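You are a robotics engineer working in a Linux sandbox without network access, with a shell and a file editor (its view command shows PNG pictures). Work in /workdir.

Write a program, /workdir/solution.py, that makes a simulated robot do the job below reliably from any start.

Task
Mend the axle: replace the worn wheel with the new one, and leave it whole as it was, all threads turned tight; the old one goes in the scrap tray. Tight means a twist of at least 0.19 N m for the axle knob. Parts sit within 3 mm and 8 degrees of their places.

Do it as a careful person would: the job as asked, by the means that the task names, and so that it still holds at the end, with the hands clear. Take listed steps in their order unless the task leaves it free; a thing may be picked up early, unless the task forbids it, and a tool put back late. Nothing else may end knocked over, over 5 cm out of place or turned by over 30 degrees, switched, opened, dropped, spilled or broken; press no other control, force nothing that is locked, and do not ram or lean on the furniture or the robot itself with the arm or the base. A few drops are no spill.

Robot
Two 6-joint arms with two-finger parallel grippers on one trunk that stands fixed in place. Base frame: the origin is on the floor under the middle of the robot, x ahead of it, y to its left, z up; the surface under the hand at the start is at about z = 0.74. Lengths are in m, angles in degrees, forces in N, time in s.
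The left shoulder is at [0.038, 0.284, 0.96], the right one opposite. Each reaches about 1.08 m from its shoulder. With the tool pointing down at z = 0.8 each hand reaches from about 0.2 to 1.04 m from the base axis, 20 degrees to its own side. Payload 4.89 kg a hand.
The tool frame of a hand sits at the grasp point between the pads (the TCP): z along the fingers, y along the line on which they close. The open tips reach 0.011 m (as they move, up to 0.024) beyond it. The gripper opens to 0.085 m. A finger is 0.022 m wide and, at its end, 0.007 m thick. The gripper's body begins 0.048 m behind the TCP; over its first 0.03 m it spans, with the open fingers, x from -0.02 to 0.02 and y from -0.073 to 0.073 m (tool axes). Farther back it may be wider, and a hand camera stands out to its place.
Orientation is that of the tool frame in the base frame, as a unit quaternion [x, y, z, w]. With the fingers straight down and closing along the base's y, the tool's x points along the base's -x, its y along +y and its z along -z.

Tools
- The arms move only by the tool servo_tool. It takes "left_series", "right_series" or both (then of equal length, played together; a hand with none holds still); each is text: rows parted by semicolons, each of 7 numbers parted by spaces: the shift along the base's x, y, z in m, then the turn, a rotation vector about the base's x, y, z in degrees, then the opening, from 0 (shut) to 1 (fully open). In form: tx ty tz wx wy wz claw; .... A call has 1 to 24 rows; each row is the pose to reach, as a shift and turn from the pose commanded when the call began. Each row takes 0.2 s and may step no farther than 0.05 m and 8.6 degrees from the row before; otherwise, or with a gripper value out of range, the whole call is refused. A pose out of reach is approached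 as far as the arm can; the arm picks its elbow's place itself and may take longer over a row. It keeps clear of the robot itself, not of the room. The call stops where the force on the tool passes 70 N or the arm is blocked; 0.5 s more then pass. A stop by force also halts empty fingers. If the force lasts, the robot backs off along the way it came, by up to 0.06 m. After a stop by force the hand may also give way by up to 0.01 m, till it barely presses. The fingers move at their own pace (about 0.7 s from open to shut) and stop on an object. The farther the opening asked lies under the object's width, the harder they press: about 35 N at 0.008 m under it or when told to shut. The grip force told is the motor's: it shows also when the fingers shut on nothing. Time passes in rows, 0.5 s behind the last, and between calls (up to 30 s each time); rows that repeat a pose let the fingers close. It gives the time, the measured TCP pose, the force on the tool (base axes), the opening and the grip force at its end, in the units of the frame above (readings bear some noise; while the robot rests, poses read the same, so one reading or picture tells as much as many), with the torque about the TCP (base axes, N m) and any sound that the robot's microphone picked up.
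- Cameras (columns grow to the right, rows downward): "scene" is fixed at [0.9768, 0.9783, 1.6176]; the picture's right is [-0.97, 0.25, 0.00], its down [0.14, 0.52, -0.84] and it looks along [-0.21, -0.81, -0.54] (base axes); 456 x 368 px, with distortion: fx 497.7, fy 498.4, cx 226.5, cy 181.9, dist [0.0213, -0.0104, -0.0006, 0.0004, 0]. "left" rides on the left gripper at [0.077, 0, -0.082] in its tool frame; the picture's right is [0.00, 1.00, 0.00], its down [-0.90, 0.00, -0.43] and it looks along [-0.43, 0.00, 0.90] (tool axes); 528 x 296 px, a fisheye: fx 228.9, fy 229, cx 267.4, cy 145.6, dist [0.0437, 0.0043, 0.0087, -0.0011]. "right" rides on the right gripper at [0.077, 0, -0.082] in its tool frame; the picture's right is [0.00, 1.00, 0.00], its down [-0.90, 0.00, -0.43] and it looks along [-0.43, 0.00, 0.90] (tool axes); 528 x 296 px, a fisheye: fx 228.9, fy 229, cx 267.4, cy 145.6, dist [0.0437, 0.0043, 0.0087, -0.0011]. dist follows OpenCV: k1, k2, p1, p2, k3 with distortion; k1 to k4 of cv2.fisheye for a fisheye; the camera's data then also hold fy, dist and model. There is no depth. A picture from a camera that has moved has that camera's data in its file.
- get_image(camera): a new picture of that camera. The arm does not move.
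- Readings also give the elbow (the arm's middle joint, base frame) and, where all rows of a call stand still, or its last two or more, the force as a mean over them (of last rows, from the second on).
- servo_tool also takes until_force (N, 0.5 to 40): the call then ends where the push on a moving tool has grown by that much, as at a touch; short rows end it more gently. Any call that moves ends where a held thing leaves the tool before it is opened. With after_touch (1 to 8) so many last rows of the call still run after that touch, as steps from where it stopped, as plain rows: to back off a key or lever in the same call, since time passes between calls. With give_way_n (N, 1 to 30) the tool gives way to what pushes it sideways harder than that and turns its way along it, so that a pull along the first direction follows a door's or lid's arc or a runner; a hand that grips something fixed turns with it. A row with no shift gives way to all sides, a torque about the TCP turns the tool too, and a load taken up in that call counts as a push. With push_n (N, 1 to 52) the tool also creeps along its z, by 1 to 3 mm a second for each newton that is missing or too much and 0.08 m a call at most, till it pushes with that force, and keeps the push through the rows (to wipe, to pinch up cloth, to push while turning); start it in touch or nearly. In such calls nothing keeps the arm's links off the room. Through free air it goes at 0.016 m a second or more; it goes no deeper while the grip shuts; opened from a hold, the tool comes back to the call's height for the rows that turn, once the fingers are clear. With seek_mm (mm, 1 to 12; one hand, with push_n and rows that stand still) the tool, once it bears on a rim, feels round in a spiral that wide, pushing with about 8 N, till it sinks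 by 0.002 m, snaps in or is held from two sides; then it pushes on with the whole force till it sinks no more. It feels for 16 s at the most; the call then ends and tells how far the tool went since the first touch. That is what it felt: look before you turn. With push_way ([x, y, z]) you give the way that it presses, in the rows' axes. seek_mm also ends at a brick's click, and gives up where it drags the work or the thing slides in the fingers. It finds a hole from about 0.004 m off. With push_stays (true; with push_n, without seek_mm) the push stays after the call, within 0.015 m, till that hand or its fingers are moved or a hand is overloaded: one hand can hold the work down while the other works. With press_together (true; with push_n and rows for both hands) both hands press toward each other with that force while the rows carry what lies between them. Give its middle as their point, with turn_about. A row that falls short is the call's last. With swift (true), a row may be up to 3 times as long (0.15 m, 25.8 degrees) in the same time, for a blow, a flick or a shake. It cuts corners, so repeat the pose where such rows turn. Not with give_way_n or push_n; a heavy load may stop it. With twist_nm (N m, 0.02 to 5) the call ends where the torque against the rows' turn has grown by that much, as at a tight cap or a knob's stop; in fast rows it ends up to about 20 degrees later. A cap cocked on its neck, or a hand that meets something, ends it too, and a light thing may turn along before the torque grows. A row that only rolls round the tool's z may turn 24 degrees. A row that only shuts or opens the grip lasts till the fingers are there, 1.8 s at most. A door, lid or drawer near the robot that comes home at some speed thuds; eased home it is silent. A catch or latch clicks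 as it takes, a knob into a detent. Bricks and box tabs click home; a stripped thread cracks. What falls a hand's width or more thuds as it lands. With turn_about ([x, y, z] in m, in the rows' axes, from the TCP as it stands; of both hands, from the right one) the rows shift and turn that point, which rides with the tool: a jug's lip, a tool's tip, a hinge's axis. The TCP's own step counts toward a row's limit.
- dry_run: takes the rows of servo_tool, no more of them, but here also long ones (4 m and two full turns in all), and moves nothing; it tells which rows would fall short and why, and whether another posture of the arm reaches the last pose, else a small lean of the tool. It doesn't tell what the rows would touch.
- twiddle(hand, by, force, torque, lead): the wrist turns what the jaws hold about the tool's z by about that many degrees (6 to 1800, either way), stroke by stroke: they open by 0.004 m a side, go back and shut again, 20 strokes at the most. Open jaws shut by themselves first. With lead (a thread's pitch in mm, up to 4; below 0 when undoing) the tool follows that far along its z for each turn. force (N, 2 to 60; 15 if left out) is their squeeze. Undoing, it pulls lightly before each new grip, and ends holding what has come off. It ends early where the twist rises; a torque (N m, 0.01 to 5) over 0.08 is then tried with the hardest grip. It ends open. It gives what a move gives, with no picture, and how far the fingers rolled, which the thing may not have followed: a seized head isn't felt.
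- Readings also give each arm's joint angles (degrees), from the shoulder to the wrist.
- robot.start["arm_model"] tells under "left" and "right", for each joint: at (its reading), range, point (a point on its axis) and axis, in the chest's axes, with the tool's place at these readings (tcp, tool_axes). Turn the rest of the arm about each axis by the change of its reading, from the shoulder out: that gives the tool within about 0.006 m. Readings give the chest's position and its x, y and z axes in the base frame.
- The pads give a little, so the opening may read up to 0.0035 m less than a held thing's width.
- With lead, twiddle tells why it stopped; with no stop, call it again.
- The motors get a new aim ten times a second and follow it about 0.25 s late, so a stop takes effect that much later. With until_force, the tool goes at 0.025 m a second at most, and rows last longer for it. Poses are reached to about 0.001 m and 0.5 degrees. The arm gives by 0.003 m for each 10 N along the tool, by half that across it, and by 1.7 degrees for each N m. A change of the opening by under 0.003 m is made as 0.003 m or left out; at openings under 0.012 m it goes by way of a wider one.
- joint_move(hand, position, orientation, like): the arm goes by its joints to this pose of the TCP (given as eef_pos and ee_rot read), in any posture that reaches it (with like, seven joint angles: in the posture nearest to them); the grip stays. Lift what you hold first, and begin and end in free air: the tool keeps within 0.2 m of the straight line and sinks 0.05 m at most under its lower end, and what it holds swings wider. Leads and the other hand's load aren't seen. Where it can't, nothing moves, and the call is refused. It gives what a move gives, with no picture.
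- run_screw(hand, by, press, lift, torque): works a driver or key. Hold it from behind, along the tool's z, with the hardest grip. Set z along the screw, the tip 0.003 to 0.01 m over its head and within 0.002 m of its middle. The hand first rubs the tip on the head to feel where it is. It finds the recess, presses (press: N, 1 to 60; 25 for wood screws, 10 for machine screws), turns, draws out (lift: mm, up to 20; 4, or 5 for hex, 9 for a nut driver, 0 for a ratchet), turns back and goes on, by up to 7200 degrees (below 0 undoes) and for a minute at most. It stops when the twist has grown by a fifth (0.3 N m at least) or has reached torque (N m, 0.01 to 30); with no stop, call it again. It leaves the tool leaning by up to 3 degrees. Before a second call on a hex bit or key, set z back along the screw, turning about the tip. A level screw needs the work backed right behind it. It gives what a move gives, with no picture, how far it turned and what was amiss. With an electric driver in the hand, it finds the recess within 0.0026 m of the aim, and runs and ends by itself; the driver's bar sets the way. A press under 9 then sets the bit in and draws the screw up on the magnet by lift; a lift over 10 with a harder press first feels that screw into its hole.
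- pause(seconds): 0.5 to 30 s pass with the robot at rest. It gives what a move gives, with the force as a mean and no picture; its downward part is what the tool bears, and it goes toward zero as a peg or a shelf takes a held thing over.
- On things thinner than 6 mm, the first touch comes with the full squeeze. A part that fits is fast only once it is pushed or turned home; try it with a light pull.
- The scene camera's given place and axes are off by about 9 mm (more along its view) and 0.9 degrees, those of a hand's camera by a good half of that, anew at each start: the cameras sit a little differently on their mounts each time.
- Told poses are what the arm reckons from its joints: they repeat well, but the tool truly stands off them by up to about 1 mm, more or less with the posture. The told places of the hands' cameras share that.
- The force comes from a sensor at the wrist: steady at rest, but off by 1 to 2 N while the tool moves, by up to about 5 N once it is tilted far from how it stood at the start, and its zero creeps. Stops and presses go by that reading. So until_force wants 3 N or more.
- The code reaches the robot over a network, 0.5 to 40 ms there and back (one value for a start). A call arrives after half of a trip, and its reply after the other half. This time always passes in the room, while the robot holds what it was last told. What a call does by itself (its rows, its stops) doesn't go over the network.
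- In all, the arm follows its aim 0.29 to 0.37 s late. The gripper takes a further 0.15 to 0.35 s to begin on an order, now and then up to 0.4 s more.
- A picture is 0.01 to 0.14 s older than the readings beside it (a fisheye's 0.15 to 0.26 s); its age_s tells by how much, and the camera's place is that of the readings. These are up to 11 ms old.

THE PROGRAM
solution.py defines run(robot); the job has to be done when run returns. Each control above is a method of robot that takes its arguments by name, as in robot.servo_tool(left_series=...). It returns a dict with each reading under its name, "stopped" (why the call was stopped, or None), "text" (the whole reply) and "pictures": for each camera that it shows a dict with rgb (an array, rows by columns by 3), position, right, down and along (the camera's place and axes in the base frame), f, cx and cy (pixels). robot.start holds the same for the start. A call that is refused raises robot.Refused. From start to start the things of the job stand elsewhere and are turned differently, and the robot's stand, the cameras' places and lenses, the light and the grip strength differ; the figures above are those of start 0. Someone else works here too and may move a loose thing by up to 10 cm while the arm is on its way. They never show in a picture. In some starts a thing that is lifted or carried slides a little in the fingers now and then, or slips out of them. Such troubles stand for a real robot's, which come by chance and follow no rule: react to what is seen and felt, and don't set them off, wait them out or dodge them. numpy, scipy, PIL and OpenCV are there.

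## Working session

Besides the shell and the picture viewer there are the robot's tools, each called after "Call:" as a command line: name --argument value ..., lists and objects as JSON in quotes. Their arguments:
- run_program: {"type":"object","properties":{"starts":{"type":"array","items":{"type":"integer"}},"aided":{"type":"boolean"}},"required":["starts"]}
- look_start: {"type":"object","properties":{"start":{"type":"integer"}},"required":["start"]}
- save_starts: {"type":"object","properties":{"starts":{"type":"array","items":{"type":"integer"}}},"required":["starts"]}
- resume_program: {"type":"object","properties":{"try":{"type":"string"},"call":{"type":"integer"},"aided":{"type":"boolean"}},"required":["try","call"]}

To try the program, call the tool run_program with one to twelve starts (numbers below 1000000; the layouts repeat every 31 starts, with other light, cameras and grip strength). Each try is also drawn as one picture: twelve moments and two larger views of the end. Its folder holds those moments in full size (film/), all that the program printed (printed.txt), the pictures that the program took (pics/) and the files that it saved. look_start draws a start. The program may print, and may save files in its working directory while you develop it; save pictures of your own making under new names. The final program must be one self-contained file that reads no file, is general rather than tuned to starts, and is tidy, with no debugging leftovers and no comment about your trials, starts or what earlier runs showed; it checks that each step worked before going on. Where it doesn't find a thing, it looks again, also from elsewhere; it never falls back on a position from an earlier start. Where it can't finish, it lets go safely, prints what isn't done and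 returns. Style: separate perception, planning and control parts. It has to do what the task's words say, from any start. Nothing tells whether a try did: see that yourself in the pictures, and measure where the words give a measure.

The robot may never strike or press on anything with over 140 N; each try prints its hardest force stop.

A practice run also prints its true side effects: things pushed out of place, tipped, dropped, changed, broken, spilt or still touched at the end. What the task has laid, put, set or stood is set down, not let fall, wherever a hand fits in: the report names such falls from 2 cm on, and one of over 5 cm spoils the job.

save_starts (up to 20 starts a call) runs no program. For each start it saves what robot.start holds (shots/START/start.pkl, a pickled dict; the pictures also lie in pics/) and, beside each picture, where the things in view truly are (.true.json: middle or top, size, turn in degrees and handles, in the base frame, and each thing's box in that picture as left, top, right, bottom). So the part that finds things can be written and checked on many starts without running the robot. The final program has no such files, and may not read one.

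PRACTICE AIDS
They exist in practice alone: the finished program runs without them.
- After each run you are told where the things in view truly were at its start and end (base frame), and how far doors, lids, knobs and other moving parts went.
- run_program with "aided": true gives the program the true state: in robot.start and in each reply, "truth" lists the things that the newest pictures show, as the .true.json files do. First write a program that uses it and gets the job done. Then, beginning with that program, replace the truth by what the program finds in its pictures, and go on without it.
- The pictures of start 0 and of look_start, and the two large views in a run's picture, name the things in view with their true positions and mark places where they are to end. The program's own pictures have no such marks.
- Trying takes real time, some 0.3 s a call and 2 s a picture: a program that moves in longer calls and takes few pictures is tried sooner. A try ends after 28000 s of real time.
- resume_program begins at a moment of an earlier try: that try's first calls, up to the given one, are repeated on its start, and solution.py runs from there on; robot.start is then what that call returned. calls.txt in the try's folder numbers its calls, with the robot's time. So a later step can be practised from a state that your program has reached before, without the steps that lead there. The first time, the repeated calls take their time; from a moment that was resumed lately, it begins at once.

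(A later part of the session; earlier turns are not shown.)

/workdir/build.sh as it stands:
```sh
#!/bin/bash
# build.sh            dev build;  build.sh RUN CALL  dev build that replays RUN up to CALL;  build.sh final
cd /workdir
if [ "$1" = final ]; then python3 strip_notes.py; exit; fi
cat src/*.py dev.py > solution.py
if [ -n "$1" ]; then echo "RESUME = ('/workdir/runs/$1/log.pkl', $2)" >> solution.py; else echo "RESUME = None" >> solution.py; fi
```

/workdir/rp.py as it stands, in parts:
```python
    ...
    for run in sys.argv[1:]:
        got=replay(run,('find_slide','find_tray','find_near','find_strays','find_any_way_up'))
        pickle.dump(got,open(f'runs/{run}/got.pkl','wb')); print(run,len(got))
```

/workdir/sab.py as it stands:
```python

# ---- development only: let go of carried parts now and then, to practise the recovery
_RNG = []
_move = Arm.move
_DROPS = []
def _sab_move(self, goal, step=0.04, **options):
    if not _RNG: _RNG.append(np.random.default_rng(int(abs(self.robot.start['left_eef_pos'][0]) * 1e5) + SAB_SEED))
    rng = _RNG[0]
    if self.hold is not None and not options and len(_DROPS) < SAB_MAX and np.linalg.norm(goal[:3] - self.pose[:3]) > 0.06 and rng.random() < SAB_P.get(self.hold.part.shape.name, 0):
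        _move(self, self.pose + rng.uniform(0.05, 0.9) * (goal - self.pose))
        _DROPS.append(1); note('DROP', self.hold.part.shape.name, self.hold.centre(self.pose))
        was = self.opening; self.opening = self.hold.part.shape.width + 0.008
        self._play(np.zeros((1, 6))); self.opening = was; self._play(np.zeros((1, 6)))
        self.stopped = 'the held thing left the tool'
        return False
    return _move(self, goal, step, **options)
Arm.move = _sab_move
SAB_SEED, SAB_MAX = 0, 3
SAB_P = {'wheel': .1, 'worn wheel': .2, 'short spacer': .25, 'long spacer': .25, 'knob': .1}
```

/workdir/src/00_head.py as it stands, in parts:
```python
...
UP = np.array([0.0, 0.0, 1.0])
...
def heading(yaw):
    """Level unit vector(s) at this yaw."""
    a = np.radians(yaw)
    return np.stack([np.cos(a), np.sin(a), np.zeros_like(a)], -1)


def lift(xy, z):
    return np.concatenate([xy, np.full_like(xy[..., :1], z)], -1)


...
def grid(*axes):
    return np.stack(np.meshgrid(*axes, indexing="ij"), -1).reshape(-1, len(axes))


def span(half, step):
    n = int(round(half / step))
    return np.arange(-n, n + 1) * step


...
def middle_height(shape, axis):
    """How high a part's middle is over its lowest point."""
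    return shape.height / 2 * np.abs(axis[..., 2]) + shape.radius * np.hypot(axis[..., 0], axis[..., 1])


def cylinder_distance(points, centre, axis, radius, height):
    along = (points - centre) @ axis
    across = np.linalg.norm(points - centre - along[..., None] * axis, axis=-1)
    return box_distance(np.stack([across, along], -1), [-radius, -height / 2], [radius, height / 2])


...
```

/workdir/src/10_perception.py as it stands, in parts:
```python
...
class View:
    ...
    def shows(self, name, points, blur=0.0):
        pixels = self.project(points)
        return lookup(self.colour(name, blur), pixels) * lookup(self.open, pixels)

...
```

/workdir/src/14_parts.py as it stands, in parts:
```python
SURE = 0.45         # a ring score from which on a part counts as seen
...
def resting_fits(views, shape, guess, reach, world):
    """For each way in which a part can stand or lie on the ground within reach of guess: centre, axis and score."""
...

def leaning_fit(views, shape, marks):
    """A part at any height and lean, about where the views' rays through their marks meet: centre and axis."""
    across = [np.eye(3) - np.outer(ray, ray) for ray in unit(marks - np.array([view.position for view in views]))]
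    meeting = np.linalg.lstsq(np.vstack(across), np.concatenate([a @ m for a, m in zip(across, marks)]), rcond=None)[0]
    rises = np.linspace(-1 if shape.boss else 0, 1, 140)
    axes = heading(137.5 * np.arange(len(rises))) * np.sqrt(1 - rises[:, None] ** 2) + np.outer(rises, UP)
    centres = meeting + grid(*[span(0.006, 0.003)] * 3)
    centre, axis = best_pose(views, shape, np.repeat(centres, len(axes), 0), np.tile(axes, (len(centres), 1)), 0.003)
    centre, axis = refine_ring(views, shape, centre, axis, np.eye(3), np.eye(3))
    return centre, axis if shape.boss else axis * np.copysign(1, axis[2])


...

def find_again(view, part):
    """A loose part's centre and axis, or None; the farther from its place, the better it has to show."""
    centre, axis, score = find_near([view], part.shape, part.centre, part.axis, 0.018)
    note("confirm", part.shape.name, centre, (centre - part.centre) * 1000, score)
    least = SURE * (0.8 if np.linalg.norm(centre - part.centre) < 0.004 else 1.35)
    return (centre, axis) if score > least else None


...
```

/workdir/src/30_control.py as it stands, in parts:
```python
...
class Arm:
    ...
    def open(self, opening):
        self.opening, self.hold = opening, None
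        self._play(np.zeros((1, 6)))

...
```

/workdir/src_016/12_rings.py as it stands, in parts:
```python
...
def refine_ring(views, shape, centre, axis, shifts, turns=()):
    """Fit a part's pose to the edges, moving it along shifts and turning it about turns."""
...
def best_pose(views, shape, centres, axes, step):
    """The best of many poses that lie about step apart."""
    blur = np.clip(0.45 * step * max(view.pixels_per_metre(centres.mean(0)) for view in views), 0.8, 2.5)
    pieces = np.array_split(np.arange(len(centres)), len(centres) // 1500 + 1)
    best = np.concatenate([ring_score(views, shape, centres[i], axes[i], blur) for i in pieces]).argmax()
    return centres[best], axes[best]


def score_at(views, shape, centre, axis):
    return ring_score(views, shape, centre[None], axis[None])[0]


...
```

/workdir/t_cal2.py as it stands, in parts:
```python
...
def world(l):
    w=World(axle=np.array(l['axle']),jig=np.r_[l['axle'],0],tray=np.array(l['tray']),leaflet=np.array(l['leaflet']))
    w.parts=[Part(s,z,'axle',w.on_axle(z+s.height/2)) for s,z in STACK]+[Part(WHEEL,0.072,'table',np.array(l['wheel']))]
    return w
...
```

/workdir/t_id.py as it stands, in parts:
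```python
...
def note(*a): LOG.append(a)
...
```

```bash
cd /workdir && python3 - <<'E'
def sub(f,a,b):
    s=open(f).read(); assert s.count(a)==1,(f,a,s.count(a)); open(f,'w').write(s.replace(a,b))
def cut(f,a,b,new):
    s=open(f).read(); i=s.index(a); j=s.index(b,i); open(f,'w').write(s[:i]+new+s[j:])
P='src/14_parts.py'
cut(P,'def leaning_fit(','def find_again(','''def leaning_fit(views, shape, guess, world):
    """A part at any lean and at any small height, about in line with guess in the first view: centre and axis."""
    ray = guess - views[0].position
    heights = world.table + shape.height / 2 + np.arange(0, 0.037, 0.003)
    centres = guess + np.outer((heights - guess[2]) / ray[2], ray)
    centres = (centres[:, None] + lift(grid(span(0.004, 0.004), span(0.004, 0.004)), 0)).reshape(-1, 3)
    rises = np.linspace(-1 if shape.boss else 0, 1, 140)
    axes = heading(137.5 * np.arange(len(rises))) * np.sqrt(1 - rises[:, None] ** 2) + np.outer(rises, UP)
    centre, axis = best_pose(views, shape, np.repeat(centres, len(axes), 0), np.tile(axes, (len(centres), 1)), 0.003)
    centre, axis = refine_ring(views, shape, centre, axis, np.eye(3), np.eye(3))
    return centre, axis if shape.boss else axis * np.copysign(1, axis[2])


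def on_bare_ground(view, shape, centres):
    """The share of table, or of tray, that a view shows around parts at these centres."""
    ring = centres[..., None, :] + (shape.ball + 0.006) * heading(np.arange(0.0, 360, 30)) @ view.axes.T
    return np.maximum(view.shows("table", ring).mean(-1), view.shows("red", ring).mean(-1))


def convincing(views, shape, centre, axis):
    """Whether every view shows a part at this pose. A grey one has to show very well, or else to lie all alone."""
    score = min(score_at([view], shape, centre, axis) for view in views)
    note("convincing?", shape.name, centre, axis, score, [on_bare_ground(view, shape, centre) for view in views])
    if shape.colour == "grey" and abs(axis[2]) < 0.1:
        return score > 0.75 * SURE and min(on_bare_ground(view, shape, centre) for view in views) > 0.8
    return score > SURE * (1.6 if shape.colour == "grey" else 1.25)


def identify(views, part, guess, world):
    """The centre and axis of a loose part that two close views show near guess; None if it is something else."""
    shape = part.shape
    leaning = leaning_fit(views, shape, guess, world)
    fits = resting_fits(views, shape, guess, 0.015, world) + [(*leaning, score_at(views, shape, *leaning) - 0.08)]
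    fits = [fit[:2] for fit in sorted(fits, key=lambda fit: -fit[2])
            if fit[0][2] - middle_height(shape, fit[1]) > world.table - 0.004]
    if any(cylinder_distance(fits[0][0], other.centre, other.axis, other.shape.radius, other.shape.height) < 0.002
           for other in world.parts if other is not part and other.place != "lost"):
        return None
    return next((fit for fit in fits if convincing(views, shape, *fit)), None)


''')
E
(python3 t_id.py 0 018_start85 018_start88 > v/i1.txt & python3 t_id.py 1 018_start90 018_start92 > v/i2.txt; wait); cat v/i1.txt v/i2.txt | head -36
```

```text
85 36 wheel | truth wheel d 1 z 0.749 tilt 0 | err 1.6 tilt 0 | 0:0.77/1.0
85 106 wheel | truth wheel d 2 z 0.749 tilt 0 | None | 
85 122 short spacer | truth wheel d 4 z 0.749 tilt 0 | None | 
85 156 wheel | truth wheel d 2 z 0.749 tilt 0 | err 1.7 tilt 0 | 0:0.72/1.0
85 237 wheel | truth wheel d 1 z 0.749 tilt 0 | err 0.9 tilt 0 | 0:0.76/1.0
85 247 short spacer | truth wheel d 12 z 0.749 tilt 0 | None | 
85 256 wheel | truth wheel d 24 z 0.749 tilt 0 | None | 
85 344 short spacer | truth worn wheel d 499 z 0.753 tilt 0 | None | 90:0.20/0.2 81:0.25/0.2 0:0.24/0.3
85 405 wheel | truth wheel d 2 z 0.749 tilt 180 | err 1.8 tilt 0 | 0:0.74/1.0
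85 421 short spacer | truth worn wheel d 458 z 0.753 tilt 0 | None | 90:0.17/0.2 42:0.22/0.2 0:0.30/0.2
85 431 short spacer | truth worn wheel d 69 z 0.753 tilt 0 | None | 90:0.53/0.5 87:0.42/0.5 0:0.34/0.5
85 445 short spacer | truth worn wheel d 58 z 0.753 tilt 0 | None | 79:0.57/0.5 90:0.37/0.5 0:0.24/0.6
85 455 short spacer | truth scrap tray d 393 z 0.755 tilt 0 | None | 90:0.07/0.4 0:0.18/0.3
85 462 short spacer | truth worn wheel d 76 z 0.753 tilt 0 | None | 46:0.50/0.5 90:0.34/0.5 0:0.23/0.6
85 471 short spacer | truth short spacer d 3 z 0.750 tilt 90 | err 4.4 tilt 90 | 0:0.57/1.0 90:0.52/1.0
85 488 short spacer | truth short spacer d 7 z 0.750 tilt 90 | err 6.5 tilt 90 | 90:0.42/1.0
85 498 short spacer | truth short spacer d 7 z 0.750 tilt 90 | err 5.9 tilt 90 | 0:0.56/1.0 10:0.57/1.0 90:0.41/1.0
85 515 short spacer | truth short spacer d 7 z 0.750 tilt 90 | err 6.2 tilt 90 | 0:0.49/1.0 90:0.41/1.0
85 532 short spacer | truth short spacer d 7 z 0.750 tilt 90 | err 6.2 tilt 90 | 90:0.41/1.0
85 542 short spacer | truth short spacer d 6 z 0.750 tilt 90 | err 9.3 tilt 90 | 0:0.55/1.0 90:0.52/1.0
85 559 short spacer | truth short spacer d 7 z 0.750 tilt 90 | err 1.8 tilt 90 | 90:0.47/1.0
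88 37 wheel | truth wheel d 1 z 0.749 tilt 0 | err 1.1 tilt 0 | 0:0.83/0.9
88 240 wheel | truth wheel d 1 z 0.749 tilt 0 | None | 
90 39 wheel | truth wheel d 0 z 0.749 tilt 0 | err 0.2 tilt 0 | 0:0.74/1.0
90 167 worn wheel | truth worn wheel d 1 z 0.749 tilt 0 | err 0.8 tilt 0 | 0:0.70/1.0
90 262 long spacer | truth short spacer d 15 z 0.747 tilt 0 | None | 77:0.51/0.7 90:0.17/0.9 0:0.09/1.0
90 294 long spacer | truth long spacer d 42 z 0.782 tilt 0 | None | 1:0.65/0.4 0:0.12/0.5 90:0.40/0.4
90 304 long spacer | truth wheel d 7 z 0.749 tilt 0 | None | 
90 315 long spacer | truth short spacer d 16 z 0.747 tilt 0 | None | 51:0.61/0.9 90:0.20/0.9 0:0.09/1.0
90 330 long spacer | truth short spacer d 9 z 0.747 tilt 0 | err 6.4 tilt 90 | 90:0.50/1.0
90 346 long spacer | truth long spacer d 42 z 0.782 tilt 0 | None | 3:0.69/0.4 90:0.37/0.5 0:0.14/0.5
90 356 long spacer | truth wheel d 7 z 0.749 tilt 0 | None | 
90 367 long spacer | truth short spacer d 16 z 0.747 tilt 0 | None | 79:0.50/0.9 90:0.20/0.9 0:0.09/1.0
92 41 wheel | truth wheel d 1 z 0.749 tilt 0 | err 0.9 tilt 0 | 0:0.85/1.0
92 113 knob | truth axle knob d 1 z 0.748 tilt 0 | err 1.3 tilt 0 | 0:0.93/1.0
92 174 wheel | truth wheel d 1 z 0.749 tilt 180 | err 1.3 tilt 0 | 0:0.83/1.0
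```

```bash
cd /workdir && sed -i "s/^SAB_P = .*/SAB_P = {'wheel': .3, 'worn wheel': .4, 'short spacer': .0, 'long spacer': .0, 'knob': .0}/" sab.py && sed -i "s/('find_slide','find_tray','find_near','find_strays','find_any_way_up')/('find_slide','find_tray','find_near','find_strays','find_any_way_up','identify')/" rp.py && ./build.sh && cat sab.py >> solution.py && python3 -c "import ast;ast.parse(open('solution.py').read())" && grep -n "mount is None\|seat_score\|resting_spot\|release_play\|is_seated" solution.py
```

```text
265:        self.remount(np.zeros(6) if mount is None else mount)
```

Call:
run_program --starts '[93,94,95,101,116,122,114,109,96,100]' --aided true

```text
start 93: the program ran to its end; ended at 792 s after 400 calls; force stops 0; side effects: none; picture: runs/019_start93/film.png
truly, at the start (base frame, m): wheel middle [0.75, -0.15, 0.789], turned 90.0 degrees; wheel middle [0.705, -0.029, 0.749], turned -11.0 degrees; long spacer middle [0.75, -0.15, 0.844], turned 90.0 degrees; wheel middle [0.75, -0.15, 0.867], turned 90.0 degrees; wheel middle [0.75, -0.15, 0.899], turned 90.0 degrees; axle knob middle [0.75, -0.15, 0.918], turned 90.0 degrees; worn wheel middle [0.75, -0.15, 0.821], turned 90.0 degrees; scrap tray top [0.786, 0.145, 0.744], turned 28.0 degrees; axle leaflet middle [0.5, -0.033, 0.873], turned 106.0 degrees
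truly, at the end (base frame, m): wheel middle [0.75, -0.15, 0.789], turned 90.0 degrees; short spacer middle [0.75, -0.15, 0.805], turned 90.0 degrees; wheel middle [0.75, -0.15, 0.821], turned 12.0 degrees; long spacer middle [0.75, -0.15, 0.844], turned 99.0 degrees; wheel middle [0.75, -0.15, 0.867], turned 93.0 degrees; wheel middle [0.75, -0.15, 0.899], turned 24.0 degrees; axle knob middle [0.75, -0.15, 0.918], turned 177.0 degrees; worn wheel middle [0.791, 0.134, 0.753], turned 119.0 degrees; scrap tray top [0.786, 0.145, 0.744], turned 28.0 degrees
The axle is mended and the worn wheel is in the scrap tray.
real 1115 s, sim 792 s, calls 400

start 94: the program ran to its end; ended at 798 s after 411 calls; force stops 0; side effects: none; picture: runs/019_start94/film.png
truly, at the start (base frame, m): wheel middle [0.85, -0.2, 0.789], turned 90.0 degrees; wheel middle [0.957, -0.005, 0.749], turned 70.0 degrees; long spacer middle [0.85, -0.2, 0.844], turned 90.0 degrees; wheel middle [0.85, -0.2, 0.867], turned 90.0 degrees; wheel middle [0.85, -0.2, 0.899], turned 90.0 degrees; axle knob middle [0.85, -0.2, 0.918], turned 90.0 degrees; worn wheel middle [0.85, -0.2, 0.821], turned 90.0 degrees; scrap tray top [0.842, 0.149, 0.744], turned 68.0 degrees; axle leaflet middle [0.553, -0.297, 0.873], turned 101.0 degrees
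truly, at the end (base frame, m): wheel middle [0.85, -0.2, 0.789], turned 90.0 degrees; wheel middle [0.85, -0.199, 0.821], turned 56.0 degrees; long spacer middle [0.851, -0.199, 0.844], turned 97.0 degrees; wheel middle [0.85, -0.2, 0.867], turned 89.0 degrees; wheel middle [0.849, -0.2, 0.899], turned -133.0 degrees; axle knob middle [0.85, -0.2, 0.918], turned 178.0 degrees; worn wheel middle [0.839, 0.15, 0.753], turned 152.0 degrees; scrap tray top [0.842, 0.149, 0.744], turned 68.0 degrees; axle leaflet middle [0.553, -0.297, 0.873], turned 101.0 degrees
The axle is mended and the worn wheel is in the scrap tray.
real 1089 s, sim 798 s, calls 411

start 95: the program ran to its end; ended at 803 s after 429 calls; force stops 0; side effects: none; picture: runs/019_start95/film.png
truly, at the start (base frame, m): wheel middle [0.85, -0.05, 0.789], turned 90.0 degrees; wheel middle [0.987, 0.01, 0.749], turned -98.0 degrees; long spacer middle [0.85, -0.05, 0.844], turned 90.0 degrees; wheel middle [0.85, -0.05, 0.867], turned 90.0 degrees; wheel middle [0.85, -0.05, 0.899], turned 90.0 degrees; axle knob middle [0.85, -0.05, 0.918], turned 90.0 degrees; worn wheel middle [0.85, -0.05, 0.821], turned 90.0 degrees; scrap tray top [0.833, 0.244, 0.744], turned 121.0 degrees; axle leaflet middle [0.621, -0.016, 0.873], turned 89.0 degrees
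truly, at the end (base frame, m): wheel middle [0.85, -0.05, 0.789], turned 90.0 degrees; short spacer middle [0.85, -0.05, 0.805], turned 90.0 degrees; wheel middle [0.85, -0.05, 0.821], turned -90.0 degrees; long spacer middle [0.85, -0.049, 0.844], turned 90.0 degrees; wheel middle [0.85, -0.05, 0.867], turned 86.0 degrees; short spacer middle [0.851, -0.05, 0.883], turned 83.0 degrees; wheel middle [0.851, -0.05, 0.899], turned -177.0 degrees; axle knob middle [0.85, -0.05, 0.918], turned -175.0 degrees; worn wheel middle [0.824, 0.238, 0.753], turned 15.0 degrees; scrap tray top [0.833, 0.244, 0.744], turned 121.0 degrees
The axle is mended and the worn wheel is in the scrap tray.
real 1172 s, sim 803 s, calls 429

start 101: the program ran to its end; ended at 857 s after 442 calls; force stops 0; side effects: none; picture: runs/019_start101/film.png
truly, at the start (base frame, m): wheel middle [0.85, -0.1, 0.789], turned 90.0 degrees; wheel middle [0.882, 0.063, 0.749], turned 114.0 degrees; long spacer middle [0.85, -0.1, 0.844], turned 90.0 degrees; wheel middle [0.85, -0.1, 0.867], turned 90.0 degrees; wheel middle [0.85, -0.1, 0.899], turned 90.0 degrees; axle knob middle [0.85, -0.1, 0.918], turned 90.0 degrees; worn wheel middle [0.85, -0.1, 0.821], turned 90.0 degrees; scrap tray top [0.839, 0.214, 0.744], turned 77.0 degrees; axle leaflet middle [0.602, -0.096, 0.873], turned 87.0 degrees
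truly, at the end (base frame, m): wheel middle [0.85, -0.1, 0.789], turned 91.0 degrees; wheel middle [0.85, -0.1, 0.821], turned 160.0 degrees; long spacer middle [0.85, -0.1, 0.844], turned 89.0 degrees; wheel middle [0.85, -0.101, 0.867], turned -53.0 degrees; short spacer middle [0.85, -0.099, 0.883], turned 81.0 degrees; wheel middle [0.85, -0.099, 0.899], turned 92.0 degrees; axle knob middle [0.85, -0.1, 0.918], turned 175.0 degrees; worn wheel middle [0.839, 0.214, 0.753], turned -175.0 degrees; scrap tray top [0.839, 0.214, 0.744], turned 77.0 degrees
The axle is mended and the worn wheel is in the scrap tray.
real 1183 s, sim 857 s, calls 442

start 116: the program ran to its end; ended at 829 s after 418 calls; force stops 0; side effects: none; picture: runs/019_start116/film.png
truly, at the start (base frame, m): wheel middle [0.85, -0.1, 0.789], turned 90.0 degrees; wheel middle [0.895, 0.157, 0.749], turned 34.0 degrees; long spacer middle [0.85, -0.1, 0.844], turned 90.0 degrees; wheel middle [0.85, -0.1, 0.867], turned 90.0 degrees; wheel middle [0.85, -0.1, 0.899], turned 90.0 degrees; axle knob middle [0.85, -0.1, 0.918], turned 90.0 degrees; worn wheel middle [0.85, -0.1, 0.821], turned 90.0 degrees; scrap tray top [0.712, 0.177, 0.744], turned 65.0 degrees; axle leaflet middle [0.641, -0.186, 0.873], turned 109.0 degrees; scrap tray middle [0.712, 0.177, 0.755], turned 65.0 degrees
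truly, at the end (base frame, m): wheel middle [0.85, -0.1, 0.789], turned 90.0 degrees; wheel middle [0.85, -0.1, 0.821], turned 33.0 degrees; long spacer middle [0.851, -0.1, 0.844], turned 89.0 degrees; wheel middle [0.85, -0.1, 0.867], turned 18.0 degrees; short spacer middle [0.85, -0.1, 0.883], turned 73.0 degrees; wheel middle [0.85, -0.101, 0.899], turned -165.0 degrees; axle knob middle [0.85, -0.1, 0.918], turned 175.0 degrees; worn wheel middle [0.711, 0.175, 0.753], turned 111.0 degrees; scrap tray top [0.712, 0.177, 0.744], turned 65.0 degrees
The axle is mended and the worn wheel is in the scrap tray.
real 1183 s, sim 829 s, calls 418

start 122: the program ran to its end; ended at 485 s after 276 calls; force stops 0; side effects: wa wheel3 on the floor; picture: runs/019_start122/film.png
truly, at the start (base frame, m): wheel middle [0.85, -0.15, 0.789], turned 90.0 degrees; wheel middle [0.94, -0.069, 0.749], turned 73.0 degrees; long spacer middle [0.85, -0.15, 0.844], turned 90.0 degrees; wheel middle [0.85, -0.15, 0.867], turned 90.0 degrees; wheel middle [0.85, -0.15, 0.899], turned 90.0 degrees; axle knob middle [0.85, -0.15, 0.918], turned 90.0 degrees; worn wheel middle [0.85, -0.15, 0.821], turned 90.0 degrees; scrap tray top [0.86, 0.141, 0.744], turned 54.0 degrees; axle leaflet middle [0.607, -0.111, 0.873], turned 97.0 degrees
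truly, at the end (base frame, m): wheel middle [0.85, -0.15, 0.789], turned 90.0 degrees; wheel middle [0.94, -0.069, 0.749], turned 73.0 degrees; long spacer middle [0.85, -0.15, 0.844], turned 90.0 degrees; wheel middle [0.85, -0.15, 0.867], turned 90.0 degrees; short spacer middle [0.85, -0.15, 0.883], turned 89.0 degrees; axle knob middle [0.829, -0.304, 0.748], turned 177.0 degrees; worn wheel middle [0.85, -0.15, 0.821], turned 90.0 degrees; scrap tray top [0.86, 0.141, 0.744], turned 54.0 degrees
Stopped at taking the axle apart: the wheel is nowhere to be seen. Not done: taking the axle apart, scrapping the worn wheel, putting the axle together, tightening the knob, checking the tray.
real 629 s, sim 485 s, calls 276

start 114: the program ran to its end; ended at 898 s after 453 calls; force stops 0; side effects: none; picture: runs/019_start114/film.png
truly, at the start (base frame, m): wheel middle [0.85, 0.15, 0.789], turned -90.0 degrees; wheel middle [0.773, 0.015, 0.749], turned -170.0 degrees; long spacer middle [0.85, 0.15, 0.844], turned -90.0 degrees; wheel middle [0.85, 0.15, 0.867], turned -90.0 degrees; wheel middle [0.85, 0.15, 0.899], turned -90.0 degrees; axle knob middle [0.85, 0.15, 0.918], turned -90.0 degrees; worn wheel middle [0.85, 0.15, 0.821], turned -90.0 degrees; scrap tray top [0.958, -0.17, 0.744], turned -61.0 degrees
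truly, at the end (base frame, m): wheel middle [0.85, 0.15, 0.789], turned -90.0 degrees; wheel middle [0.85, 0.15, 0.821], turned -167.0 degrees; long spacer middle [0.85, 0.15, 0.844], turned -90.0 degrees; wheel middle [0.849, 0.15, 0.867], turned -89.0 degrees; short spacer middle [0.85, 0.15, 0.883], turned -89.0 degrees; wheel middle [0.851, 0.15, 0.899], turned 57.0 degrees; axle knob middle [0.85, 0.15, 0.918], turned -9.0 degrees; worn wheel middle [0.97, -0.164, 0.753], turned -90.0 degrees; scrap tray top [0.958, -0.17, 0.744], turned -61.0 degrees
The axle is mended and the worn wheel is in the scrap tray.
real 1286 s, sim 898 s, calls 453

start 109: the program ran to its end; ended at 874 s after 435 calls; force stops 0; side effects: none; picture: runs/019_start109/film.png
truly, at the start (base frame, m): wheel middle [0.85, -0.15, 0.789], turned 90.0 degrees; wheel middle [0.883, 0.05, 0.749], turned 82.0 degrees; long spacer middle [0.85, -0.15, 0.844], turned 90.0 degrees; wheel middle [0.85, -0.15, 0.867], turned 90.0 degrees; wheel middle [0.85, -0.15, 0.899], turned 90.0 degrees; axle knob middle [0.85, -0.15, 0.918], turned 90.0 degrees; worn wheel middle [0.85, -0.15, 0.821], turned 90.0 degrees; scrap tray top [0.734, 0.155, 0.744], turned 79.0 degrees; axle leaflet middle [0.563, -0.191, 0.873], turned 94.0 degrees
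truly, at the end (base frame, m): wheel middle [0.85, -0.15, 0.789], turned 90.0 degrees; wheel middle [0.85, -0.149, 0.821], turned 24.0 degrees; long spacer middle [0.85, -0.15, 0.844], turned 92.0 degrees; wheel middle [0.85, -0.15, 0.867], turned -118.0 degrees; short spacer middle [0.85, -0.15, 0.883], turned 89.0 degrees; wheel middle [0.851, -0.15, 0.899], turned 79.0 degrees; axle knob middle [0.85, -0.15, 0.918], turned 106.0 degrees; worn wheel middle [0.724, 0.158, 0.753], turned -112.0 degrees; scrap tray top [0.734, 0.155, 0.744], turned 79.0 degrees
The axle is mended and the worn wheel is in the scrap tray.
real 1154 s, sim 874 s, calls 435

start 96: the program ran to its end; ended at 882 s after 454 calls; force stops 0; side effects: none; picture: runs/019_start96/film.png
truly, at the start (base frame, m): wheel middle [0.8, 0.1, 0.789], turned -90.0 degrees; wheel middle [0.682, 0.001, 0.749], turned -159.0 degrees; long spacer middle [0.8, 0.1, 0.844], turned -90.0 degrees; wheel middle [0.8, 0.1, 0.867], turned -90.0 degrees; wheel middle [0.8, 0.1, 0.899], turned -90.0 degrees; axle knob middle [0.8, 0.1, 0.918], turned -90.0 degrees; worn wheel middle [0.8, 0.1, 0.821], turned -90.0 degrees; scrap tray top [0.852, -0.075, 0.744], turned -114.0 degrees
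truly, at the end (base frame, m): wheel middle [0.8, 0.1, 0.789], turned -90.0 degrees; wheel middle [0.801, 0.1, 0.821], turned -137.0 degrees; long spacer middle [0.8, 0.1, 0.844], turned -82.0 degrees; wheel middle [0.8, 0.1, 0.867], turned 24.0 degrees; short spacer middle [0.801, 0.099, 0.883], turned -82.0 degrees; wheel middle [0.801, 0.1, 0.899], turned -92.0 degrees; axle knob middle [0.8, 0.1, 0.918], turned -15.0 degrees; worn wheel middle [0.844, -0.074, 0.753], turned 157.0 degrees; scrap tray top [0.853, -0.077, 0.744], turned -114.0 degrees
The axle is mended and the worn wheel is in the scrap tray.
real 1269 s, sim 882 s, calls 454

start 100: the program ran to its end; ended at 861 s after 442 calls; force stops 0; side effects: none; picture: runs/019_start100/film.png
truly, at the start (base frame, m): wheel middle [0.6, 0.1, 0.789], turned -90.0 degrees; wheel middle [0.378, -0.012, 0.749], turned 168.0 degrees; long spacer middle [0.6, 0.1, 0.844], turned -90.0 degrees; wheel middle [0.6, 0.1, 0.867], turned -90.0 degrees; short spacer middle [0.6, 0.1, 0.883], turned -90.0 degrees; wheel middle [0.6, 0.1, 0.899], turned -90.0 degrees; axle knob middle [0.6, 0.1, 0.918], turned -90.0 degrees; worn wheel middle [0.6, 0.1, 0.821], turned -90.0 degrees; scrap tray top [0.606, -0.103, 0.744], turned -174.0 degrees; scrap tray middle [0.606, -0.103, 0.755], turned -174.0 degrees
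truly, at the end (base frame, m): wheel middle [0.6, 0.1, 0.789], turned -90.0 degrees; wheel middle [0.6, 0.1, 0.821], turned -176.0 degrees; long spacer middle [0.6, 0.1, 0.844], turned 142.0 degrees; wheel middle [0.6, 0.1, 0.867], turned -92.0 degrees; short spacer middle [0.6, 0.1, 0.883], turned -82.0 degrees; wheel middle [0.6, 0.1, 0.899], turned -92.0 degrees; axle knob middle [0.6, 0.1, 0.918], turned -3.0 degrees; worn wheel middle [0.605, -0.091, 0.753], turned -158.0 degrees; scrap tray top [0.606, -0.103, 0.744], turned -174.0 degrees
The axle is mended and the worn wheel is in the scrap tray.
real 1302 s, sim 861 s, calls 442
```

```bash
cd /workdir && wc -l src/*.py && cat build.sh && cat dev.py && grep "DROP\|Trying\|calibrated\|felt" runs/019_start*/notes.txt | cut -c1-220 | head -100
```

```text
  223 src/00_head.py
  244 src/10_perception.py
  123 src/12_rings.py
  171 src/14_parts.py
  261 src/20_planning.py
  180 src/22_moves.py
   99 src/30_control.py
  375 src/32_skills.py
  221 src/40_task.py
 1897 total
#!/bin/bash
# build.sh            dev build;  build.sh RUN CALL  dev build that replays RUN up to CALL;  build.sh final
cd /workdir
if [ "$1" = final ]; then python3 strip_notes.py; exit; fi
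cat src/*.py dev.py > solution.py
if [ -n "$1" ]; then echo "RESUME = ('/workdir/runs/$1/log.pkl', $2)" >> solution.py; else echo "RESUME = None" >> solution.py; fi


# ---- development wrapper: records replies, and replays those of an earlier try before a resume
import pickle as _pickle, os as _os, time as _time, traceback as _traceback
np.set_printoptions(precision=4, suppress=True, linewidth=200)
_T = [0.0, 0]
def _fmt(a):
    if isinstance(a, (float, np.floating)): return '%.4g' % a
    if isinstance(a, np.ndarray): return '[' + ' '.join('%.4g' % round(float(v), 4) for v in a.ravel()) + ']'
    if isinstance(a, (list, tuple)): return '(' + ', '.join(map(_fmt, a)) + ')'
    return str(a)[:150]
_NOTES = []
def note(*a): _NOTES.append(' '.join(['%4d %5.0f' % (_T[1], _T[0]), *map(_fmt, a)]))
_print = print
def print(*a):
    note('PRINT', *a)
    if not str(a[0]).startswith('Trying again'): _print(*a)
class _Recorder:
    def __init__(s, robot, old=None, upto=0):
        s.robot = robot; s.Refused = getattr(robot, 'Refused', ValueError); s.old = old; s.upto = upto
        s.start = old[0][2] if old else robot.start; s.log = [('start', {}, s.start)]
    def __getattr__(s, name):
        def call(**kw):
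            n = len(s.log)
            if n <= s.upto:
                assert s.old[n][0] == name, ('replay differs', n, name, s.old[n][:2])
                r = s.old[n][2]
            else:
                r = getattr(s.robot, name)(**kw)
            s.log.append((name, kw, r)); _T[0] = r.get('t', _T[0]); _T[1] = n
            return r
        return call
_run = run
def run(robot):
    old = _pickle.load(open(RESUME[0], 'rb')) if RESUME else None
    r = _Recorder(robot, old, RESUME[1] if RESUME else 0); t0 = _time.time()
    try: _run(r)
    except Exception: _traceback.print_exc(); _print(_traceback.format_exc())
    finally:
        open('notes.txt', 'w').write('\n'.join(_NOTES) + '\n')
        _pickle.dump(r.log, open('log.pkl', 'wb')); print('real %.0f s, sim %.0f s, calls %d' % (_time.time() - t0, _T[0], _T[1]))
runs/019_start100/notes.txt:  32    49 calibrated left [4.383 6.202 -2.263 6.026 -0.2807 -5.139] [0.6005 0.0996 0.9175] 0.4272
runs/019_start100/notes.txt:  52    77 calibrated right [0.4872 -1.578 -4.633 3.979 -2.171 -1.026] [0.6012 0.0997 0.9174] 0.3401
runs/019_start100/notes.txt: 179   341 DROP worn wheel [0.6048 -0.0923 0.8424]
runs/019_start100/notes.txt: 181   343 PRINT Trying again: the arm stopped on its way: the held thing left the tool
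runs/019_start100/notes.txt: 201   377 DROP wheel [0.5445 0.0712 0.9417]
runs/019_start100/notes.txt: 203   380 PRINT Trying again: the arm stopped on its way: the held thing left the tool
runs/019_start100/notes.txt: 210   399 felt False
runs/019_start100/notes.txt: 229   432 DROP wheel [0.5745 0.1051 0.9703]
runs/019_start100/notes.txt: 231   435 PRINT Trying again: the arm stopped on its way: the held thing left the tool
runs/019_start100/notes.txt: 238   455 felt False
runs/019_start101/notes.txt:  30    49 calibrated right [-3.611 1.911 -2.831 -3.828 3.568 2.458] [0.8494 -0.0998 0.9179] 0.407
runs/019_start101/notes.txt:  49    73 calibrated left [6.515 -0.7196 -4.796 -3.202 7.961 0.5979] [0.8508 -0.0993 0.9181] 0.2271
runs/019_start101/notes.txt: 143   270 PRINT Trying again: the wheel did not come up: stopped in row 6 (right hand): the held thing left the tool; the commanded pose is now the measured one
runs/019_start101/notes.txt: 151   290 felt True
runs/019_start101/notes.txt: 157   304 DROP wheel [0.8257 -0.1402 0.9599]
runs/019_start101/notes.txt: 159   306 PRINT Trying again: the arm stopped on its way: the held thing left the tool
runs/019_start101/notes.txt: 167   323 felt False
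runs/019_start101/notes.txt: 198   399 DROP worn wheel [0.8516 0.0949 0.8821]
runs/019_start101/notes.txt: 200   402 PRINT Trying again: the arm stopped on its way: the held thing left the tool
runs/019_start101/notes.txt: 215   425 PRINT Trying again: the worn wheel is not where it was
runs/019_start101/notes.txt: 288   561 DROP wheel [0.8414 -0.2901 0.8278]
runs/019_start101/notes.txt: 290   564 PRINT Trying again: the arm stopped on its way: the held thing left the tool
runs/019_start109/notes.txt:  30    48 calibrated right [1.67 1.923 10.85 2.24 -4.996 3.663] [0.851 -0.1506 0.9172] 0.3976
runs/019_start109/notes.txt:  49    73 calibrated left [7.006 4.35 -10.02 -3.402 0.9898 0.3734] [0.8506 -0.15 0.9171] 0.2382
runs/019_start109/notes.txt: 115   223 DROP wheel [0.753 -0.1314 0.8502]
runs/019_start109/notes.txt: 117   226 PRINT Trying again: the arm stopped on its way: the held thing left the tool
runs/019_start109/notes.txt: 125   240 felt False
runs/019_start109/notes.txt: 155   303 DROP wheel [0.8206 -0.2412 0.9231]
runs/019_start109/notes.txt: 157   305 PRINT Trying again: the arm stopped on its way: the held thing left the tool
runs/019_start109/notes.txt: 164   322 felt False
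runs/019_start109/notes.txt: 260   531 DROP wheel [0.8526 -0.1991 0.9578]
runs/019_start109/notes.txt: 262   534 PRINT Trying again: the arm stopped on its way: the held thing left the tool
runs/019_start109/notes.txt: 270   551 felt False
runs/019_start109/notes.txt: 345   676 PRINT Trying again: the jaws read 20 mm where the knob should be
runs/019_start114/notes.txt:  30    48 calibrated left [0.9568 0.4165 1.366 1.661 2.929 0.54] [0.8499 0.1493 0.9174] 0.2809
runs/019_start114/notes.txt:  49    73 calibrated right [-1.658 -2.002 -0.4126 2.555 2.135 -7.798] [0.8499 0.1496 0.9175] 0.2806
runs/019_start114/notes.txt: 123   227 DROP wheel [0.7611 0.2598 0.8246]
runs/019_start114/notes.txt: 125   230 PRINT Trying again: the arm stopped on its way: the held thing left the tool
runs/019_start114/notes.txt: 133   245 felt False
runs/019_start114/notes.txt: 205   406 PRINT Trying again: the wheel did not come up: stopped in row 8 (left hand): the held thing left the tool; the commanded pose is now the measured one
runs/019_start114/notes.txt: 306   612 DROP wheel [0.7865 0.2252 0.8639]
runs/019_start114/notes.txt: 308   615 PRINT Trying again: the arm stopped on its way: the held thing left the tool
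runs/019_start114/notes.txt: 316   629 felt False
runs/019_start114/notes.txt: 335   664 DROP wheel [0.7724 0.1944 0.8923]
runs/019_start114/notes.txt: 337   667 PRINT Trying again: the arm stopped on its way: the held thing left the tool
runs/019_start114/notes.txt: 345   682 felt False
runs/019_start116/notes.txt:  30    48 calibrated right [1.329 -0.0621 -2.615 5.891 -6.475 9.778] [0.8495 -0.1007 0.9168] 0.4888
runs/019_start116/notes.txt:  49    73 calibrated left [-0.91 -2.232 -2.542 -2.562 2.646 9.474] [0.8492 -0.1015 0.9173] 0.251
runs/019_start116/notes.txt: 116   216 DROP wheel [0.8513 -0.105 0.9655]
runs/019_start116/notes.txt: 118   219 PRINT Trying again: the arm stopped on its way: the held thing left the tool
runs/019_start116/notes.txt: 125   234 felt False
runs/019_start116/notes.txt: 156   299 DROP wheel [0.8263 -0.4321 0.876]
runs/019_start116/notes.txt: 158   301 PRINT Trying again: the arm stopped on its way: the held thing left the tool
runs/019_start116/notes.txt: 192   378 DROP worn wheel [0.79 0.0238 0.907]
runs/019_start116/notes.txt: 194   380 PRINT Trying again: the arm stopped on its way: the held thing left the tool
runs/019_start116/notes.txt: 203   409 felt False
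runs/019_start122/notes.txt:  30    47 calibrated right [2.478 -1.51 -1.005 3.701 1.307 -9.041] [0.8495 -0.1496 0.9171] 0.4906
runs/019_start122/notes.txt:  50    73 calibrated left [-4.209 -5.197 -8.822 -0.6794 -3.466 2.209] [0.8498 -0.1484 0.9176] 0.2909
runs/019_start122/notes.txt: 115   211 DROP wheel [0.8383 -0.1843 0.9592]
runs/019_start122/notes.txt: 117   214 PRINT Trying again: the arm stopped on its way: the held thing left the tool
runs/019_start122/notes.txt: 125   229 felt False
runs/019_start122/notes.txt: 200   359 felt False
runs/019_start93/notes.txt:  30    48 calibrated right [0.7595 1.282 -9.832 5.583 8.908 5.684] [0.7497 -0.1514 0.9178] 0.3128
runs/019_start93/notes.txt:  51    77 calibrated left [4.803 0.804 -2.123 0.6128 10.34 -0.9924] [0.7502 -0.1506 0.9177] 0.2377
runs/019_start93/notes.txt: 117   220 DROP wheel [0.6779 -0.2611 0.9751]
runs/019_start93/notes.txt: 119   222 PRINT Trying again: the arm stopped on its way: the held thing left the tool
runs/019_start93/notes.txt: 126   236 felt False
runs/019_start93/notes.txt: 248   494 DROP wheel [0.8434 -0.2693 0.8282]
runs/019_start93/notes.txt: 250   496 PRINT Trying again: the arm stopped on its way: the held thing left the tool
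runs/019_start94/notes.txt:  30    48 calibrated right [-3.998 5.937 -4.831 4.279 -1.394 -1.415] [0.8487 -0.1983 0.9166] 0.5754
runs/019_start94/notes.txt:  49    74 calibrated left [-2.445 2.956 0.8538 -4.145 -0.6343 0.8039] [0.8497 -0.1992 0.9171] 0.1235
runs/019_start94/notes.txt: 172   341 DROP worn wheel [0.8482 -0.0393 0.9055]
runs/019_start94/notes.txt: 174   343 PRINT Trying again: the arm stopped on its way: the held thing left the tool
runs/019_start94/notes.txt: 291   553 DROP wheel [0.8046 -0.1719 0.9349]
runs/019_start94/notes.txt: 293   556 PRINT Trying again: the arm stopped on its way: the held thing left the tool
runs/019_start94/notes.txt: 301   572 felt False
runs/019_start95/notes.txt:  30    45 calibrated right [-4.15 1.477 -3.37 1.123 1.647 1.645] [0.8506 -0.0512 0.917] 0.4238
runs/019_start95/notes.txt:  49    70 calibrated left [2.478 3.674 0.1536 1.559 7.08 -0.9693] [0.851 -0.0507 0.9176] 0.2817
runs/019_start95/notes.txt: 119   212 DROP wheel [0.7958 -0.2325 0.855]
runs/019_start95/notes.txt: 121   214 PRINT Trying again: the arm stopped on its way: the held thing left the tool
runs/019_start95/notes.txt: 282   535 DROP wheel [0.8243 -0.1455 0.9034]
runs/019_start95/notes.txt: 284   538 PRINT Trying again: the arm stopped on its way: the held thing left the tool
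runs/019_start95/notes.txt: 292   553 felt False
runs/019_start95/notes.txt: 312   587 DROP wheel [0.8318 -0.0785 0.9699]
runs/019_start95/notes.txt: 314   590 PRINT Trying again: the arm stopped on its way: the held thing left the tool
runs/019_start95/notes.txt: 321   604 felt False
runs/019_start96/notes.txt:  30    47 calibrated left [0.2374 -2.527 -5.614 8.387 0.5062 4.133] [0.7997 0.1001 0.917] 0.2632
runs/019_start96/notes.txt:  51    76 calibrated right [-0.2631 -2.459 -0.5655 5.861 2.078 4.023] [0.7996 0.1 0.9167] 0.3308
runs/019_start96/notes.txt: 147   273 DROP wheel [0.6574 0.1002 0.8765]
runs/019_start96/notes.txt: 149   275 PRINT Trying again: the arm stopped on its way: the held thing left the tool
runs/019_start96/notes.txt: 156   292 felt False
runs/019_start96/notes.txt: 186   360 DROP worn wheel [0.8213 0.0146 0.9194]
runs/019_start96/notes.txt: 188   362 PRINT Trying again: the arm stopped on its way: the held thing left the tool
runs/019_start96/notes.txt: 196   383 felt False
runs/019_start96/notes.txt: 220   421 DROP worn wheel [0.8646 0.0736 0.8628]
runs/019_start96/notes.txt: 222   424 PRINT Trying again: the arm stopped on its way: the held thing left the tool
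runs/019_start96/notes.txt: 230   445 felt False
```

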